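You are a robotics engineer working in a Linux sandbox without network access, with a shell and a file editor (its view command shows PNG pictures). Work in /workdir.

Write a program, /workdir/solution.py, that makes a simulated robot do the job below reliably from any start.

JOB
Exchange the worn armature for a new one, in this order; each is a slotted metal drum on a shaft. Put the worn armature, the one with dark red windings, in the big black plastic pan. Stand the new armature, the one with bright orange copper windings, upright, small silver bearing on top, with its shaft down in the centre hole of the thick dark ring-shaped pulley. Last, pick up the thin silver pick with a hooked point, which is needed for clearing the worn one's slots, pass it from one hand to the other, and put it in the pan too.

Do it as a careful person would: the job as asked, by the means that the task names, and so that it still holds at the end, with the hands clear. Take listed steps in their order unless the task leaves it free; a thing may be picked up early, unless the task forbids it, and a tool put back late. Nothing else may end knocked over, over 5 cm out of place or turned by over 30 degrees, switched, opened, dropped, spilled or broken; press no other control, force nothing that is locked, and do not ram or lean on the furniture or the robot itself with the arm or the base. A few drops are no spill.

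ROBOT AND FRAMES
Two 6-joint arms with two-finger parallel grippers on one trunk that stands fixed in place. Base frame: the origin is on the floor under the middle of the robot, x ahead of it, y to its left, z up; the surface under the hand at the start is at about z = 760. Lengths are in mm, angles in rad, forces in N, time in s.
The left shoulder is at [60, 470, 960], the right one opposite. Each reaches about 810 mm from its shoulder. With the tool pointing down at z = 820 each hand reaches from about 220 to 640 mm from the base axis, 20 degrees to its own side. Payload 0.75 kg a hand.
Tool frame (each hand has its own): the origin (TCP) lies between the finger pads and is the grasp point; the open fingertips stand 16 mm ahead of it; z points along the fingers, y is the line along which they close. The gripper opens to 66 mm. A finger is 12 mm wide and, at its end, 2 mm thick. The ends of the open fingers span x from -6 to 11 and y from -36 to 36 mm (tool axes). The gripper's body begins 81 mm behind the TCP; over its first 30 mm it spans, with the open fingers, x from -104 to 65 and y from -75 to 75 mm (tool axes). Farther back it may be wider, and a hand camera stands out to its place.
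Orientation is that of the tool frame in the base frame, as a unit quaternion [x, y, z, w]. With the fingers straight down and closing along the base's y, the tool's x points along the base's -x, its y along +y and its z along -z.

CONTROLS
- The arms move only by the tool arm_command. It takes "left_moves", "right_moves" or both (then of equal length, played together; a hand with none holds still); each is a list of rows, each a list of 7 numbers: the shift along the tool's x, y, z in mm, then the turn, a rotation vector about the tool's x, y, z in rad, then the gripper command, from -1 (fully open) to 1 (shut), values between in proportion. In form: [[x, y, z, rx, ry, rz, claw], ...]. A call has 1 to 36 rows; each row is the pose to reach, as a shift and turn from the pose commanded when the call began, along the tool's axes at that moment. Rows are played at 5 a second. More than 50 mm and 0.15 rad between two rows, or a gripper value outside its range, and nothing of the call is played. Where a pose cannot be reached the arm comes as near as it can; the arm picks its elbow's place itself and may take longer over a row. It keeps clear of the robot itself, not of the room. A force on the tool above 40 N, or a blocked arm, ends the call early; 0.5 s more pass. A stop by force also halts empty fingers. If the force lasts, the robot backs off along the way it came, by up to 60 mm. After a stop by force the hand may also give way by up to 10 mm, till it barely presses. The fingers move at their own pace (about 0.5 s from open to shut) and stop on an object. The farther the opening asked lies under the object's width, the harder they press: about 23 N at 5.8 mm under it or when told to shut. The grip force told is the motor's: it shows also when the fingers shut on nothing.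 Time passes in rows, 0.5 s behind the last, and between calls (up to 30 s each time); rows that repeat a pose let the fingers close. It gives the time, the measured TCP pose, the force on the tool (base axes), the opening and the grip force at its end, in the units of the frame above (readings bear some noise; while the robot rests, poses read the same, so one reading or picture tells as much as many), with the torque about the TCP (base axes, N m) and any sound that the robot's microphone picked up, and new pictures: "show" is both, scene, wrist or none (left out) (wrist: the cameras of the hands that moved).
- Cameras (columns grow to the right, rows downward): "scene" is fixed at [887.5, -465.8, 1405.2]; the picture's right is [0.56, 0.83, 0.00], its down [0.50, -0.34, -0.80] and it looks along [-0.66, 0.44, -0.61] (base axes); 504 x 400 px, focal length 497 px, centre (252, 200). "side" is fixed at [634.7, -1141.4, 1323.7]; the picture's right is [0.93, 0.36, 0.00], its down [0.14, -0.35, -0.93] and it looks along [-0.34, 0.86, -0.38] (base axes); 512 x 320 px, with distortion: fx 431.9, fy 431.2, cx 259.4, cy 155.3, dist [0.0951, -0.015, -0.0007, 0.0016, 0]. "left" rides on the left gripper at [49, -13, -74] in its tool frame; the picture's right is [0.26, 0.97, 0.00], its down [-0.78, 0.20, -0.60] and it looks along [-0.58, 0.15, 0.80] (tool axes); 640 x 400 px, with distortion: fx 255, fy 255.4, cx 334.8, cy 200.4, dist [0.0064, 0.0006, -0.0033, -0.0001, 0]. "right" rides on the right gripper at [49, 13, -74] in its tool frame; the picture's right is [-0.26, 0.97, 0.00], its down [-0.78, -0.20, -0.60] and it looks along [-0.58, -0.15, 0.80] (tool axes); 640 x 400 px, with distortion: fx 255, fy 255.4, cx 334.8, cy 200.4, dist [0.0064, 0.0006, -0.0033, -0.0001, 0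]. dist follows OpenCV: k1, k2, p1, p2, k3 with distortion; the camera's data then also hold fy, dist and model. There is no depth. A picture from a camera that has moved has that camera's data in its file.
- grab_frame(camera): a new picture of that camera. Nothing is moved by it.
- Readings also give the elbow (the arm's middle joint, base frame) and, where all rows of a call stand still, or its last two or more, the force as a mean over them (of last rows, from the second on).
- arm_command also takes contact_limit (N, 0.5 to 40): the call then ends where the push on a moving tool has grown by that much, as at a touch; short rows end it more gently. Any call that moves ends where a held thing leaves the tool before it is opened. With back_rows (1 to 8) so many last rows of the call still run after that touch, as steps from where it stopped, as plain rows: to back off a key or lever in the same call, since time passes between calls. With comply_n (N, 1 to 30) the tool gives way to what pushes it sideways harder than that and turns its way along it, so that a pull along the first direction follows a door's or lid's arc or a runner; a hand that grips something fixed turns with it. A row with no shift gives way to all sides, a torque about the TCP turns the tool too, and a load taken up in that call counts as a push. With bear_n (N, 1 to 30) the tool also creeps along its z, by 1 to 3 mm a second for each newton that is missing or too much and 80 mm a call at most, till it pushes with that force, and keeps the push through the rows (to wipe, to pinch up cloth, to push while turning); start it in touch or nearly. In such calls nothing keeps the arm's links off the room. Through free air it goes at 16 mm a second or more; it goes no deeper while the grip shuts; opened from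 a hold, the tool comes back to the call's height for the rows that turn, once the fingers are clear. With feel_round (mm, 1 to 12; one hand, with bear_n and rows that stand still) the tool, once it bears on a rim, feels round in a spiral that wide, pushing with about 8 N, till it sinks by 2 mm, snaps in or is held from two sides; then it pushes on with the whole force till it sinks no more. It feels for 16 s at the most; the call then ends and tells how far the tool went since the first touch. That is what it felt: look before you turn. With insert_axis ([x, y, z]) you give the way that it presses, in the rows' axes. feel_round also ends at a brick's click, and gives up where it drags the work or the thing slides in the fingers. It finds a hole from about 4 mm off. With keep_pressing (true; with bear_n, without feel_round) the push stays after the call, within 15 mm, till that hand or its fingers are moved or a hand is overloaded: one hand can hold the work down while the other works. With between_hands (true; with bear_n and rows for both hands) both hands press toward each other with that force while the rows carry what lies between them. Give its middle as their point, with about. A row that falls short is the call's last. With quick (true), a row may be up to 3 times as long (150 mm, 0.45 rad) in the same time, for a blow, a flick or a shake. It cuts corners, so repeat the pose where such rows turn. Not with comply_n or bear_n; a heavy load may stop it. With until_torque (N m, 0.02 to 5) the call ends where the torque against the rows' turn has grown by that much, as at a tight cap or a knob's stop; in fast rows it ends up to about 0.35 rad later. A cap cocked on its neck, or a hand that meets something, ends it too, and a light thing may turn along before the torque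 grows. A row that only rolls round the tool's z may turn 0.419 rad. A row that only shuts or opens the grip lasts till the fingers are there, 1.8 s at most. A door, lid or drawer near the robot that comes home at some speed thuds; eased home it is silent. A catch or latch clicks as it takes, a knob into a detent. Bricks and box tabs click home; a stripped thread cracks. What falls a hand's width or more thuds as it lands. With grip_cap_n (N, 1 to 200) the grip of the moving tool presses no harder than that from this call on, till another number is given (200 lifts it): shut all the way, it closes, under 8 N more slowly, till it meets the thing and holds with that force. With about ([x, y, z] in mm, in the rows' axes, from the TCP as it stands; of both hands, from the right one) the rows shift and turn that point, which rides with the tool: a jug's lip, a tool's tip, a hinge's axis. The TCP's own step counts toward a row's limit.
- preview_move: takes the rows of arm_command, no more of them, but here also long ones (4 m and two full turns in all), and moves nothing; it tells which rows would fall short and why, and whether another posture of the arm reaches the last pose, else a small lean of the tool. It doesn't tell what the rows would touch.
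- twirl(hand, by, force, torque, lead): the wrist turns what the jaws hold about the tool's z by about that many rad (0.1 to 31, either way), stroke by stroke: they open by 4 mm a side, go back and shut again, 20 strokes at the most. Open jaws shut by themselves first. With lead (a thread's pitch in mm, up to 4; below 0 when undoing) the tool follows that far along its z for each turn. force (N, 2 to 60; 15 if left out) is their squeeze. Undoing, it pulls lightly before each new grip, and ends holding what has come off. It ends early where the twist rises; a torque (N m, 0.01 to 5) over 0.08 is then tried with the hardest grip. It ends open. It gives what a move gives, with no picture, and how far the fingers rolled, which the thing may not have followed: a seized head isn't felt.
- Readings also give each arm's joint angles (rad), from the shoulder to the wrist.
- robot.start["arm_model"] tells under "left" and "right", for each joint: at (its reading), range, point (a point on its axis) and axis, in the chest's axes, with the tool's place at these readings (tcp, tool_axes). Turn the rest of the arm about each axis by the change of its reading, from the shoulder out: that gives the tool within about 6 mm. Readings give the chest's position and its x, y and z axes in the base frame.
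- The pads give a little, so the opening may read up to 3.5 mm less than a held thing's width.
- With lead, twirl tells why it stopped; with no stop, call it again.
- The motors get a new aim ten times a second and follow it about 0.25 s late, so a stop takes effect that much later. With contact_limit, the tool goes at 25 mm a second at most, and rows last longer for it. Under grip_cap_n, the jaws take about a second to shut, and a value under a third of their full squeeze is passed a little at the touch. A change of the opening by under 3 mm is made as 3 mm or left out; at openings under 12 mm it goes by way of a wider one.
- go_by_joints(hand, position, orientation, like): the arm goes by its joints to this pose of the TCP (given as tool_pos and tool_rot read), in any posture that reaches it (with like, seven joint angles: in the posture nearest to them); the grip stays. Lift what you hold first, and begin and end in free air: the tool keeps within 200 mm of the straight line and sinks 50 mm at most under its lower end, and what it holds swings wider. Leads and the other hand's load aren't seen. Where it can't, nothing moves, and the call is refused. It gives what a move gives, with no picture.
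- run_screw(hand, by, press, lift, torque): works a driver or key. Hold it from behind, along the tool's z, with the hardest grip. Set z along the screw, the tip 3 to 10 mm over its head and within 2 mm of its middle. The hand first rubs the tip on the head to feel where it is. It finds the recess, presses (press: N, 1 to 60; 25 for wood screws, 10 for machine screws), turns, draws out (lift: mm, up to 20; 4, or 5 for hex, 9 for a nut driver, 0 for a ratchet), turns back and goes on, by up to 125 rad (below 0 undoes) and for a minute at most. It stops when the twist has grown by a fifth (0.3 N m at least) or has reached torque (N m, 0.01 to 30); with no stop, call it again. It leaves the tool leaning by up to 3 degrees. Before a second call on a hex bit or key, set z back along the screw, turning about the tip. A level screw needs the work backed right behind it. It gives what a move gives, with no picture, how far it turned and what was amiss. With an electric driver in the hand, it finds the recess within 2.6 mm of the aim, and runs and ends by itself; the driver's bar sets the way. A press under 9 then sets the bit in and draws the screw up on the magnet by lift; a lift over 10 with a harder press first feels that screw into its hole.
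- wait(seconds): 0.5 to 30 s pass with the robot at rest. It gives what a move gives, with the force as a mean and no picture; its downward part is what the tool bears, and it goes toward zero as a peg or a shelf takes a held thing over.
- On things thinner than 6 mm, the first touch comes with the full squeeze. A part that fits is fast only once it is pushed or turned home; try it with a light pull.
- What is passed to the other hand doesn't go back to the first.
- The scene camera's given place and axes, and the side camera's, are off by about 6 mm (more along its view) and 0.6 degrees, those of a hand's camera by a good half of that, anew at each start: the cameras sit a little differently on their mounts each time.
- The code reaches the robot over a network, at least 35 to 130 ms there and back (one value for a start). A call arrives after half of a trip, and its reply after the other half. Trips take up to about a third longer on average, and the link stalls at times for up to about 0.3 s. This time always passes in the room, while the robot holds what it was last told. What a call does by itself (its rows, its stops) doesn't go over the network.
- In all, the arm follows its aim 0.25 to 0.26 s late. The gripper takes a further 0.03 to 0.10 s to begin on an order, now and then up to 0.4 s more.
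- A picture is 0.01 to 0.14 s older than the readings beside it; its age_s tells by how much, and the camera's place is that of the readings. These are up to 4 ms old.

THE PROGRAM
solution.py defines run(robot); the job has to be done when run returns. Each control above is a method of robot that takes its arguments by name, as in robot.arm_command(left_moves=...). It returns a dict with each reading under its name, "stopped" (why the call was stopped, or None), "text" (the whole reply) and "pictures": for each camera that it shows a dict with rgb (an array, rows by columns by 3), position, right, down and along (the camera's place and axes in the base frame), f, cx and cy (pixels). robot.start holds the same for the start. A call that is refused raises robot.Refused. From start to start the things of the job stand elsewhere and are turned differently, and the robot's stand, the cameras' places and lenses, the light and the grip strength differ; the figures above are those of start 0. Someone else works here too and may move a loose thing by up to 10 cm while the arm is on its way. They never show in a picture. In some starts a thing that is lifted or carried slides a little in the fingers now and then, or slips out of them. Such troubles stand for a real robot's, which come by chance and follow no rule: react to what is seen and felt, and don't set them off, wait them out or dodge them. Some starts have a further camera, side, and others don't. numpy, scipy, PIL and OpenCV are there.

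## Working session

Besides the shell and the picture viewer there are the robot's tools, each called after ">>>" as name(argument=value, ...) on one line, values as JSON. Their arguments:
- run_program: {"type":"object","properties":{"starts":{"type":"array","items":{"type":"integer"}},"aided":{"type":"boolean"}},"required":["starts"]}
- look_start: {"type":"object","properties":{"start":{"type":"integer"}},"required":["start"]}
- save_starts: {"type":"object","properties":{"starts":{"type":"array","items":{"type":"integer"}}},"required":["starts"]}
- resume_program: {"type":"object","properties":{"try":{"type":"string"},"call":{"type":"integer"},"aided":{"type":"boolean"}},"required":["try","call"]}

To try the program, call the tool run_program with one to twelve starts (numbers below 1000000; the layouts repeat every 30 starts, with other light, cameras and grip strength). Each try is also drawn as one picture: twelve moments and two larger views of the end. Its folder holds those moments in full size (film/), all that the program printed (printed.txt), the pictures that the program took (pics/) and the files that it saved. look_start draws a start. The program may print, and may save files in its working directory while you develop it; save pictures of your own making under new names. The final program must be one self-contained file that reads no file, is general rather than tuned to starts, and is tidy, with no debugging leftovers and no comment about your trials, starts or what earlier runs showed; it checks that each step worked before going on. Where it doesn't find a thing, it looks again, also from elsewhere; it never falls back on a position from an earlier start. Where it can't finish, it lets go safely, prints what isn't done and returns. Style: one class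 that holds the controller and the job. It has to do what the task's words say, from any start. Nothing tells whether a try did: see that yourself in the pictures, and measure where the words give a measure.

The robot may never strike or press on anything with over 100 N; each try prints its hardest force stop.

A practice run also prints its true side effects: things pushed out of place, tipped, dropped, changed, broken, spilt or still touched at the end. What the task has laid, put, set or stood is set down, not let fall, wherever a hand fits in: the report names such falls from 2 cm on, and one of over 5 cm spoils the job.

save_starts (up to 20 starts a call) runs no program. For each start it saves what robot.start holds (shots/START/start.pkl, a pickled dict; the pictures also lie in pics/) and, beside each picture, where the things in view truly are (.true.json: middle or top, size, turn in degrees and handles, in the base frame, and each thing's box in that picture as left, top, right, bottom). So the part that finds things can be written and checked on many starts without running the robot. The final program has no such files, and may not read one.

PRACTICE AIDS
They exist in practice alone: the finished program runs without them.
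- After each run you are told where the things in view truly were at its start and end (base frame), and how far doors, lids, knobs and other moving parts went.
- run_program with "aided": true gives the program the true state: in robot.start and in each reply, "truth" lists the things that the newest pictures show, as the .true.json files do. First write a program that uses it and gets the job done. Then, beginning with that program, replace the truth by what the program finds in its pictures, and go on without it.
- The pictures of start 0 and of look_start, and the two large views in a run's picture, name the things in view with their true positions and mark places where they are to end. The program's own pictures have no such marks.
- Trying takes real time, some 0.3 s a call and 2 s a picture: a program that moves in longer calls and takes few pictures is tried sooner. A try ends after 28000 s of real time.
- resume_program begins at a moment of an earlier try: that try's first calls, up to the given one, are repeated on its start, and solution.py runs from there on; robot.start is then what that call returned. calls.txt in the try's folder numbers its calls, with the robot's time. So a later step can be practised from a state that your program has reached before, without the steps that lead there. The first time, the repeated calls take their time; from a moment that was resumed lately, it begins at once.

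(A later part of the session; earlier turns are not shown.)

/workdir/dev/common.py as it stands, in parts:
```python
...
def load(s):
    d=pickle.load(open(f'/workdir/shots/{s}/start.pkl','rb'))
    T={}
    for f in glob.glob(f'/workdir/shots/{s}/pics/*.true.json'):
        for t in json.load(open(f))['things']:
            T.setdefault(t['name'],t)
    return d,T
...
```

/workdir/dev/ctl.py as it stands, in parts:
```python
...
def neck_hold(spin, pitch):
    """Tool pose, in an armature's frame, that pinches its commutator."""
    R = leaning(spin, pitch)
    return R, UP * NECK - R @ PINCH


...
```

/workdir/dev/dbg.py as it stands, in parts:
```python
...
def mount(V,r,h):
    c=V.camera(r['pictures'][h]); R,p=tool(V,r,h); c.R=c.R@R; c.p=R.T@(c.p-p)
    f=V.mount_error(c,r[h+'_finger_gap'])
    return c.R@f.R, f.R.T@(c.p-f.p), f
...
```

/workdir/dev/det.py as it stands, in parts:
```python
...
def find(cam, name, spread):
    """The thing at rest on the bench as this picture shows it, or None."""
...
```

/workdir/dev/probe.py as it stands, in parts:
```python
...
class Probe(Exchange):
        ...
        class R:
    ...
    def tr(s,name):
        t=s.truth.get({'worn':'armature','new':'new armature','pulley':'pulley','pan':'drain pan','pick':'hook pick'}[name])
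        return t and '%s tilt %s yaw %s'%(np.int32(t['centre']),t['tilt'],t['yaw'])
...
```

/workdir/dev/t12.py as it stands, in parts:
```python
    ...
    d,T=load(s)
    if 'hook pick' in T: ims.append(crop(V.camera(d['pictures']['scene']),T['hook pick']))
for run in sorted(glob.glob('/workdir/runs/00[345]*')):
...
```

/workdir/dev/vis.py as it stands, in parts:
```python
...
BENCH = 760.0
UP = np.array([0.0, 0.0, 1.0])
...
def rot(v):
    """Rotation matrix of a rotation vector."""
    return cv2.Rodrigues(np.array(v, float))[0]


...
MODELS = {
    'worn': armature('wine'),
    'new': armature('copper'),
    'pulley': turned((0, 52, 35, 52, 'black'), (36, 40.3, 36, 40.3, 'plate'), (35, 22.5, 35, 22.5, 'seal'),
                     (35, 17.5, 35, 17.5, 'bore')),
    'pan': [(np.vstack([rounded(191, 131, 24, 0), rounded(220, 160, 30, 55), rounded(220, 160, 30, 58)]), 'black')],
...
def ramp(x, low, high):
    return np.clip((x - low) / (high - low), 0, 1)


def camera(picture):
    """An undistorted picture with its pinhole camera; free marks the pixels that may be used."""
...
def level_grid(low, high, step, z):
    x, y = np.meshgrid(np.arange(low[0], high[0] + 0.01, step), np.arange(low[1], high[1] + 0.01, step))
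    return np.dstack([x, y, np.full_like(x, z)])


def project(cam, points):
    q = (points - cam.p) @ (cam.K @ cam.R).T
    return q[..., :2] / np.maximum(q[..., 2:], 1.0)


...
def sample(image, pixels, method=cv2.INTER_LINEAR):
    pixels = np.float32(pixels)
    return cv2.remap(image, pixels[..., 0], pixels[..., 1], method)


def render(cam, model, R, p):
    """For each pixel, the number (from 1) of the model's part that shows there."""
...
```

View /workdir/view/a.png

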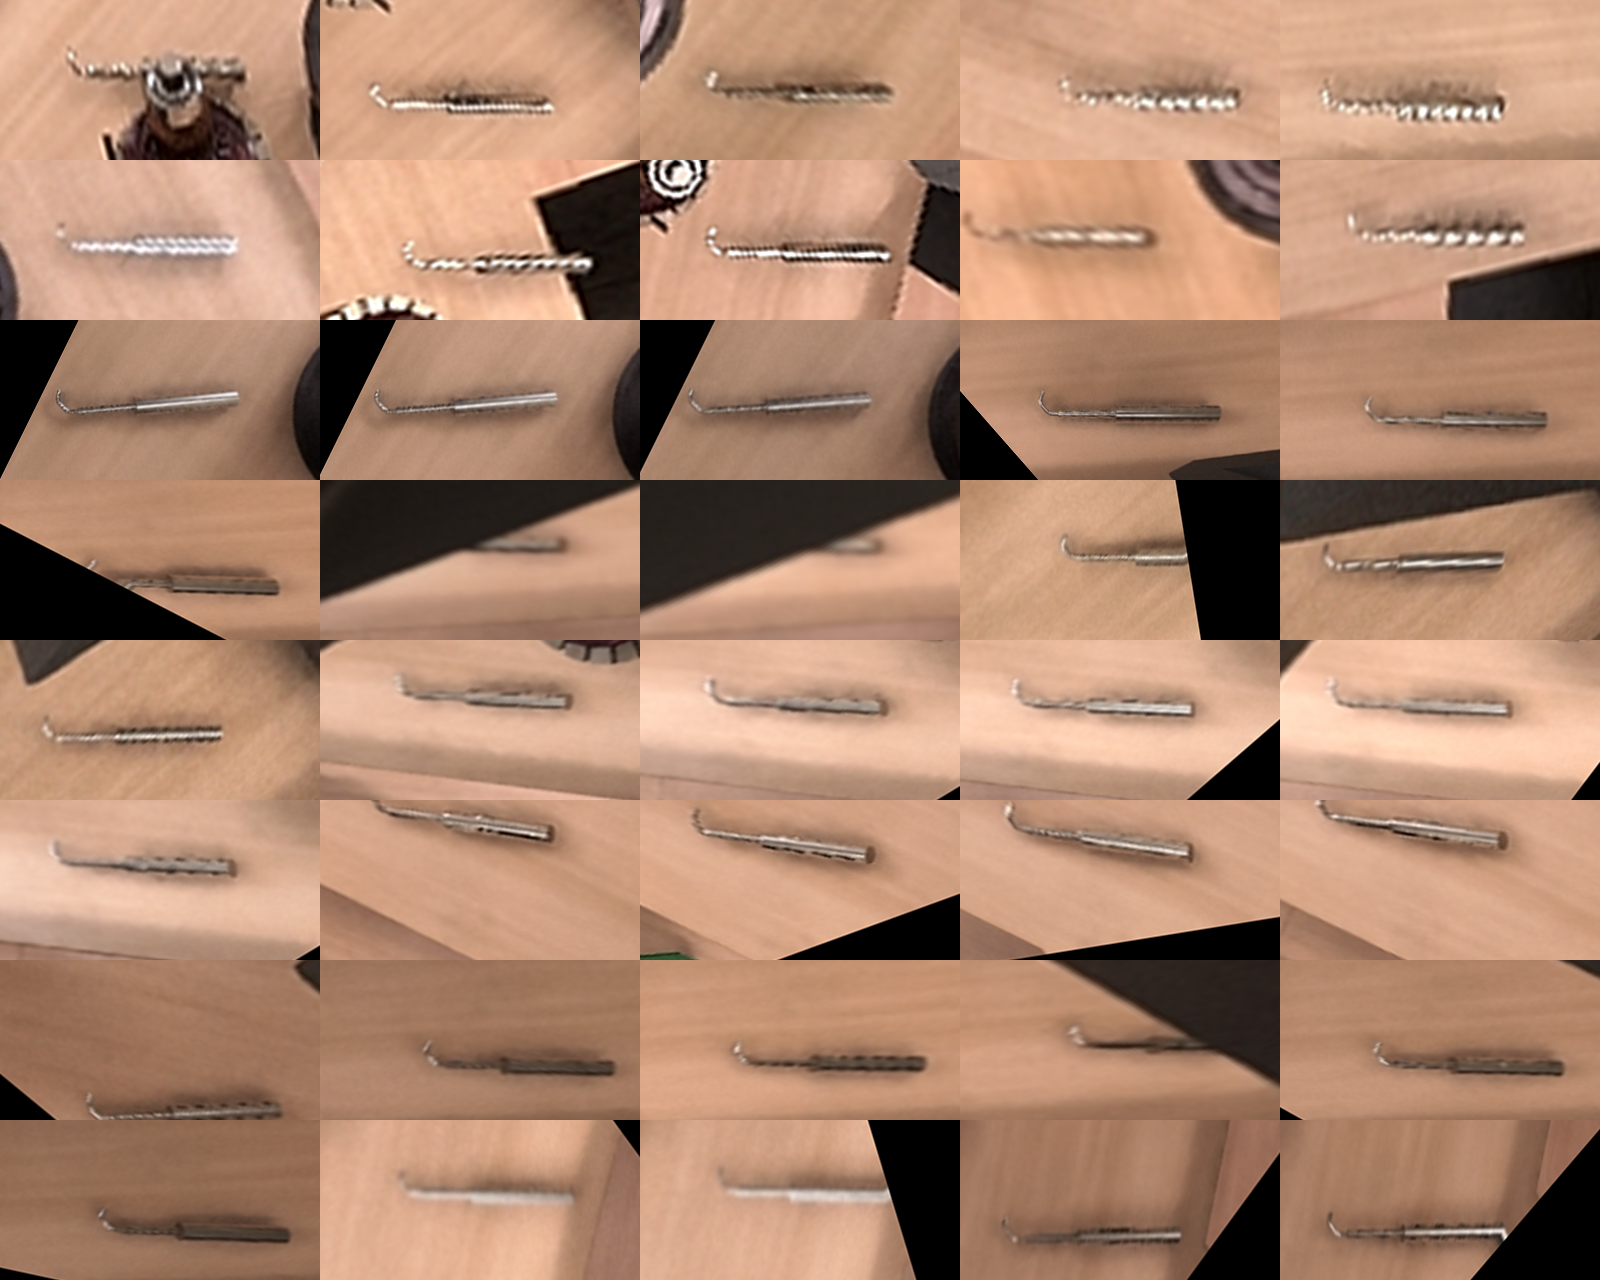

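```bash
cd /workdir/dev; cat >> det.py <<'E'


def oddness(cam, grid, step):
    """How much each point of a grid differs from its surroundings in the way that bare steel does."""
    pixels = project(cam, grid)
    tone = sample(np.dstack([cam.tone[..., 0] * 50, (cam.tone[..., 1] + cam.tone[..., 2]) * 150]) + 160, pixels)
    size = int(13 / step) * 2 + 1
    light, warmth = (t - cv2.medianBlur(np.uint8(np.clip(t, 0, 255)), size) for t in tone.transpose(2, 0, 1))
    return np.clip(ramp(np.abs(light), 4, 16) + ramp(-warmth, 4, 16), 0, 1) * sample(cam.free, pixels, cv2.INTER_NEAREST)


def trace_pick(cam, low, high, z, step, yaws):
    """Score and pose (middle of the handle, x away from the hook) of the likeliest pick in a level area."""
    grid = level_grid(np.subtract(low, 76), np.add(high, 76), step, z)
    odd, half, best = np.float32(oddness(cam, grid, step)), int(76 / step), (-1.0, None)
    u, v = np.meshgrid(*[np.arange(-half, half + 1) * step] * 2)
    for yaw in yaws:
        x, y = u * np.cos(yaw) + v * np.sin(yaw), np.abs(v * np.cos(yaw) - u * np.sin(yaw))
        handle = ramp(np.abs(x), 26, 25) * ramp(y, 4.5, 2.5)
        shank = ramp(np.abs(x + 41), 15, 14) * ramp(y, 2.7, 0.7)
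        sides = (y > np.where(x > -27, 5, 3)) & (y < np.where(x > -27, 11, 7)) & (x > -52) & (x < 26)
        ends = (y < 4) & (((x > 27) & (x < 37)) | ((x < -66) & (x > -75)))
        kernel = sum(share * part / part.sum() for share, part in ((0.65, handle), (0.35, shank), (-0.9, sides), (-0.5, ends)))
        _, score, _, (i, j) = cv2.minMaxLoc(cv2.matchTemplate(odd, np.float32(kernel), cv2.TM_CCORR))
        if score > best[0]:
            best = score, (rot(UP * yaw), grid[j + half, i + half])
    return best


def find_pick(cam, low, high, z=BENCH + 3.5):
    """Score and pose of the pick lying in an area."""
    _, (R, p) = trace_pick(cam, low, high, z, 1.6, np.arange(60) * np.pi / 30)
    yaws = np.arctan2(R[1, 0], R[0, 0]) + np.add.outer([0, np.pi], np.arange(-0.075, 0.08, 0.025)).ravel()
    middle = p[:2] - 15 * R[:2, 0]
    return trace_pick(cam, middle - 28, middle + 28, z, 0.7, yaws)
E
cat > t13.py <<'E'
import det as V
from dbg import *
import time
ims=[]
def test(c,T,tag):
    t=T['hook pick']
    for n,m in (('armature','worn'),('new armature','new'),('pulley','pulley'),('drain pan','pan')):
        f=V.find(c,m,(15,15,10,0.1,0.1,0.1))
        if f and f.worth>0.6: c.free[cv2.dilate(V.render(c,V.MODELS[m],f.R,f.p),np.ones((5,5)))>0]=0
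    t0=time.time(); sc,(R,p)=V.find_pick(c,(225,-300),(T['pulley']['centre'][0]+30,400)); t0=time.time()-t0
    e=p-R[:,0]*19-t['centre']; dy=(np.degrees(np.arctan2(R[1,0],R[0,0]))-t['yaw']+180)%360-180
    x=V.project(c,np.array([p+R[:,0]*25,p-R[:,0]*60])); cv2.line(c.free,tuple(np.int32(x[0])),tuple(np.int32(x[1])),0,25)
    s2,(R2,p2)=V.find_pick(c,(225,-300),(T['pulley']['centre'][0]+30,400))
    print(tag,'%.2f'%sc,np.int32(e[:2]),int(dy),'| next %.2f'%s2,np.int32(p2[:2]),'%.1fs'%t0,'BAD' if np.abs(e).max()>35 or abs(dy)>15 else '')
for s in range(0,40):
    d,T=load(s)
    if 'hook pick' in T: test(V.camera(d['pictures']['scene']),T,s)
E
python t13.py
```

```text
0 0.33 [-2  5] -177 | next 0.47 [489 105] 0.1s BAD
1 0.82 [-4 14] 0 | next 0.56 [197 226] 0.1s 
2 0.80 [-4  4] 0 | next 0.39 [521   3] 0.2s 
3 0.73 [ -4 -18] -1 | next 0.43 [ 321 -236] 0.2s 
4 0.63 [-14  14] 0 | next 0.33 [ 389 -276] 0.1s 
5 0.84 [5 0] 0 | next 0.25 [234  -2] 0.1s 
6 0.75 [-6 16] -180 | next 0.41 [242 317] 0.2s BAD
7 0.86 [0 6] 0 | next 0.45 [224 -80] 0.1s 
8 0.73 [-25  11] -1 | next 0.51 [ 473 -264] 0.2s 
9 0.74 [3 1] 2 | next 0.50 [259 272] 0.2s 
10 0.85 [0 8] 0 | next 0.40 [253 -79] 0.2s 
11 0.89 [-1  0] 0 | next 0.53 [ 222 -277] 0.1s 
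12 0.80 [-2 -9] 0 | next 0.30 [492 149] 0.2s 
13 0.87 [-2 -1] 0 | next 0.55 [219 330] 0.2s 
14 0.29 [-43 -52] 68 | next 0.28 [258  62] 0.1s BAD
15 0.69 [-24 -17] 0 | next 0.61 [474  36] 0.1s 
16 0.71 [-137 -288] 13 | next 0.62 [380  14] 0.2s BAD
17 0.86 [  1 -19] 0 | next 0.34 [215 276] 0.1s 
18 0.82 [12 12] 0 | next 0.50 [217 402] 0.1s 
19 0.57 [-8  1] 176 | next 0.46 [ 249 -217] 0.2s BAD
20 0.57 [-6 11] 1 | next 0.30 [201 403] 0.1s 
21 0.68 [-12  -4] 1 | next 0.40 [245 144] 0.2s 
22 0.61 [ 7 -8] 1 | next 0.45 [265 212] 0.2s 
23 0.77 [-5 -7] -1 | next 0.45 [219 351] 0.2s 
24 0.75 [-5  9] 0 | next 0.38 [472 214] 0.1s 
25 0.79 [2 2] -2 | next 0.24 [196 169] 0.2s 
26 0.75 [-7 14] 0 | next 0.40 [253 235] 0.2s 
27 0.70 [-2 13] 0 | next 0.58 [489 160] 0.1s 
28 0.89 [-4 -3] 0 | next 0.64 [249 418] 0.2s 
29 0.63 [-1 -4] 175 | next 0.33 [219 371] 0.1s BAD
30 0.89 [-7  0] 0 | next 0.52 [482 103] 0.1s 
31 0.82 [3 8] -1 | next 0.51 [ 340 -280] 0.1s 
32 0.32 [-38 -33] -55 | next 0.50 [268 423] 0.2s BAD
33 0.79 [4 6] 0 | next 0.34 [ 255 -196] 0.2s 
34 0.62 [-10  -3] -2 | next 0.23 [385 246] 0.1s 
35 0.91 [-3  9] 0 | next 0.41 [222 283] 0.1s 
36 0.63 [-11  11] 1 | next 0.44 [236 317] 0.2s 
37 0.89 [9 0] 0 | next 0.43 [217 207] 0.1s 
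38 0.79 [ 2 -5] 0 | next 0.63 [218 161] 0.2s 
39 0.75 [-21  11] 2 | next 0.39 [234 198] 0.2s 
```

```bash
cd /workdir/dev; df -h /workdir | tail -1; python - <<'E'
s=open('det.py').read()
a=s.index('def oddness(')
s=s[:a]+'''def oddness(cam, pixels, step):
    """How much each of a grid's pixels differs from its surroundings in the way that bare steel does."""
    tone = sample(np.dstack([cam.tone[..., 0] * 50, (cam.tone[..., 1] + cam.tone[..., 2]) * 150]) + 160, pixels)
    size = int(13 / step) * 2 + 1
    light, warmth = (t - cv2.medianBlur(np.uint8(np.clip(t, 0, 255)), size) for t in tone.transpose(2, 0, 1))
    return np.clip(ramp(np.abs(light), 4, 16) + ramp(-warmth, 4, 16), 0, 1)


def trace_pick(cam, low, high, z, ground, step, yaws):
    """Score and pose (middle of the handle, x away from the hook) of the likeliest pick in a level area."""
    grid = level_grid(np.subtract(low, 76), np.add(high, 76), step, z)
    pixels, half, best = project(cam, grid), int(76 / step), (-9.0, None)
    odd, free = oddness(cam, pixels, step), sample(cam.free, pixels, cv2.INTER_NEAREST)
    steel = np.float32(odd * free)
    clutter = np.float32(np.where(free, np.maximum(odd, 0.7 - sample(cam.looks[ground], pixels)), 0.25))
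    u, v = np.meshgrid(*[np.arange(-half, half + 1) * step] * 2)

    def mean(image, weights):
        return cv2.matchTemplate(image, np.float32(weights / weights.sum()), cv2.TM_CCORR)

    for yaw in yaws:
        x, y = u * np.cos(yaw) + v * np.sin(yaw), v * np.cos(yaw) - u * np.sin(yaw)
        radius = np.where(x > -25.5, 3.5, 1.7)
        body = ramp(np.abs(x + 15.2), 41.2, 40.2) * ramp(np.abs(y) - radius, 1, -1) / np.sqrt(radius)
        sides = [mean(clutter, (np.abs(side * y - radius - 4.2) < 3) & (np.abs(x + 13) < 39)) for side in (1, -1)]
        ends = (np.abs(y) < 4) & ((np.abs(x - 32) < 5) | (np.abs(x + 70) < 5))
        scores = mean(steel, body) - 0.9 * np.maximum(*sides) - 0.6 * mean(clutter, ends)
        _, score, _, (i, j) = cv2.minMaxLoc(scores)
        if score > best[0]:
            best = score, (rot(UP * yaw), grid[j + half, i + half])
    return best


def find_pick(cam, low, high, z=BENCH + 3.5, ground='bench'):
    """Score and pose of the pick lying in an area."""
    _, (R, p) = trace_pick(cam, low, high, z, ground, 1.6, np.arange(60) * np.pi / 30)
    yaws = np.arctan2(R[1, 0], R[0, 0]) + np.add.outer([0, np.pi], np.arange(-0.075, 0.08, 0.025)).ravel()
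    middle = p[:2] - 15 * R[:2, 0]
    return trace_pick(cam, middle - 28, middle + 28, z, ground, 0.7, yaws)
'''
open('det.py','w').write(s)
E
python t13.py | awk '{printf "%s ;", $0} NR%3==0 {print ""}'
```

```text
/dev/vda        252G  1.9G   80G   3% /
0 0.20 [-2  4] 179 | next 0.11 [208 280] 0.4s BAD ;1 0.78 [-3 14] 0 | next 0.05 [218 169] 0.4s  ;2 0.79 [-4  4] 0 | next 0.06 [445 112] 0.6s  ;
3 0.71 [ -4 -18] 0 | next 0.24 [ 323 -235] 0.6s  ;4 0.58 [-13  13] 2 | next 0.06 [243 216] 0.4s  ;5 0.82 [5 0] 0 | next 0.09 [ 220 -122] 0.4s  ;
6 0.50 [ 0 12] 0 | next 0.35 [244 318] 0.6s  ;7 0.83 [0 6] 0 | next 0.11 [221 -86] 0.4s  ;8 0.74 [-24  10] -1 | next 0.22 [ 478 -268] 0.5s  ;
9 0.70 [3 2] 2 | next 0.15 [ 325 -207] 0.6s  ;10 0.83 [0 8] 0 | next 0.07 [252 -89] 0.6s  ;11 0.64 [-1  0] 0 | next 0.29 [ 223 -275] 0.4s  ;
12 0.75 [-1 -9] 0 | next 0.06 [448 102] 0.6s  ;13 0.83 [-2 -1] 0 | next 0.08 [228 323] 0.6s  ;14 0.20 [ 3 40] -3 | next 0.06 [403 259] 0.4s BAD ;
15 0.68 [-24 -17] 0 | next 0.21 [456  37] 0.4s  ;16 0.63 [-4 -3] 1 | next 0.40 [ 251 -238] 0.6s  ;17 0.85 [  1 -19] 0 | next 0.13 [476 138] 0.4s  ;
18 0.74 [12 12] 0 | next 0.38 [217 405] 0.4s  ;19 0.47 [-9  4] -3 | next 0.23 [ 242 -208] 0.6s  ;20 0.58 [-6 12] 1 | next 0.08 [210 402] 0.4s  ;
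21 0.66 [-11  -5] 2 | next 0.22 [224 289] 0.6s  ;22 0.64 [ 7 -8] 1 | next 0.26 [247 368] 0.6s  ;23 0.73 [-4 -7] -1 | next 0.20 [248 343] 0.5s  ;
24 0.66 [-4  9] 0 | next 0.12 [473 114] 0.4s  ;25 0.56 [3 2] 1 | next 0.09 [526 109] 0.7s  ;26 0.71 [-6 14] 1 | next 0.20 [238 199] 0.6s  ;
27 0.66 [ 0 11] -2 | next 0.09 [474 162] 0.4s  ;28 0.87 [-5 -3] 0 | next 0.19 [519  95] 0.6s  ;29 0.56 [ 0 -6] 0 | next 0.34 [207 400] 0.4s  ;
30 0.82 [-7  0] 0 | next 0.21 [464 104] 0.4s  ;31 0.77 [4 9] -1 | next 0.07 [402 367] 0.4s  ;32 0.10 [-16 -64] -147 | next 0.07 [287 402] 0.6s BAD ;
33 0.80 [4 6] 0 | next 0.18 [ 245 -248] 0.6s  ;34 0.55 [-11  -3] -2 | next 0.11 [461 152] 0.4s  ;35 0.88 [-4  9] 0 | next 0.08 [216 163] 0.4s  ;
36 0.38 [10  0] -2 | next 0.21 [233 355] 0.6s  ;37 0.87 [9 0] 0 | next 0.32 [214 197] 0.4s  ;38 0.79 [ 2 -5] 0 | next 0.05 [ 260 -221] 0.6s  ;
39 0.73 [-20  12] 2 | next 0.09 [236 187] 0.6s  ;
```

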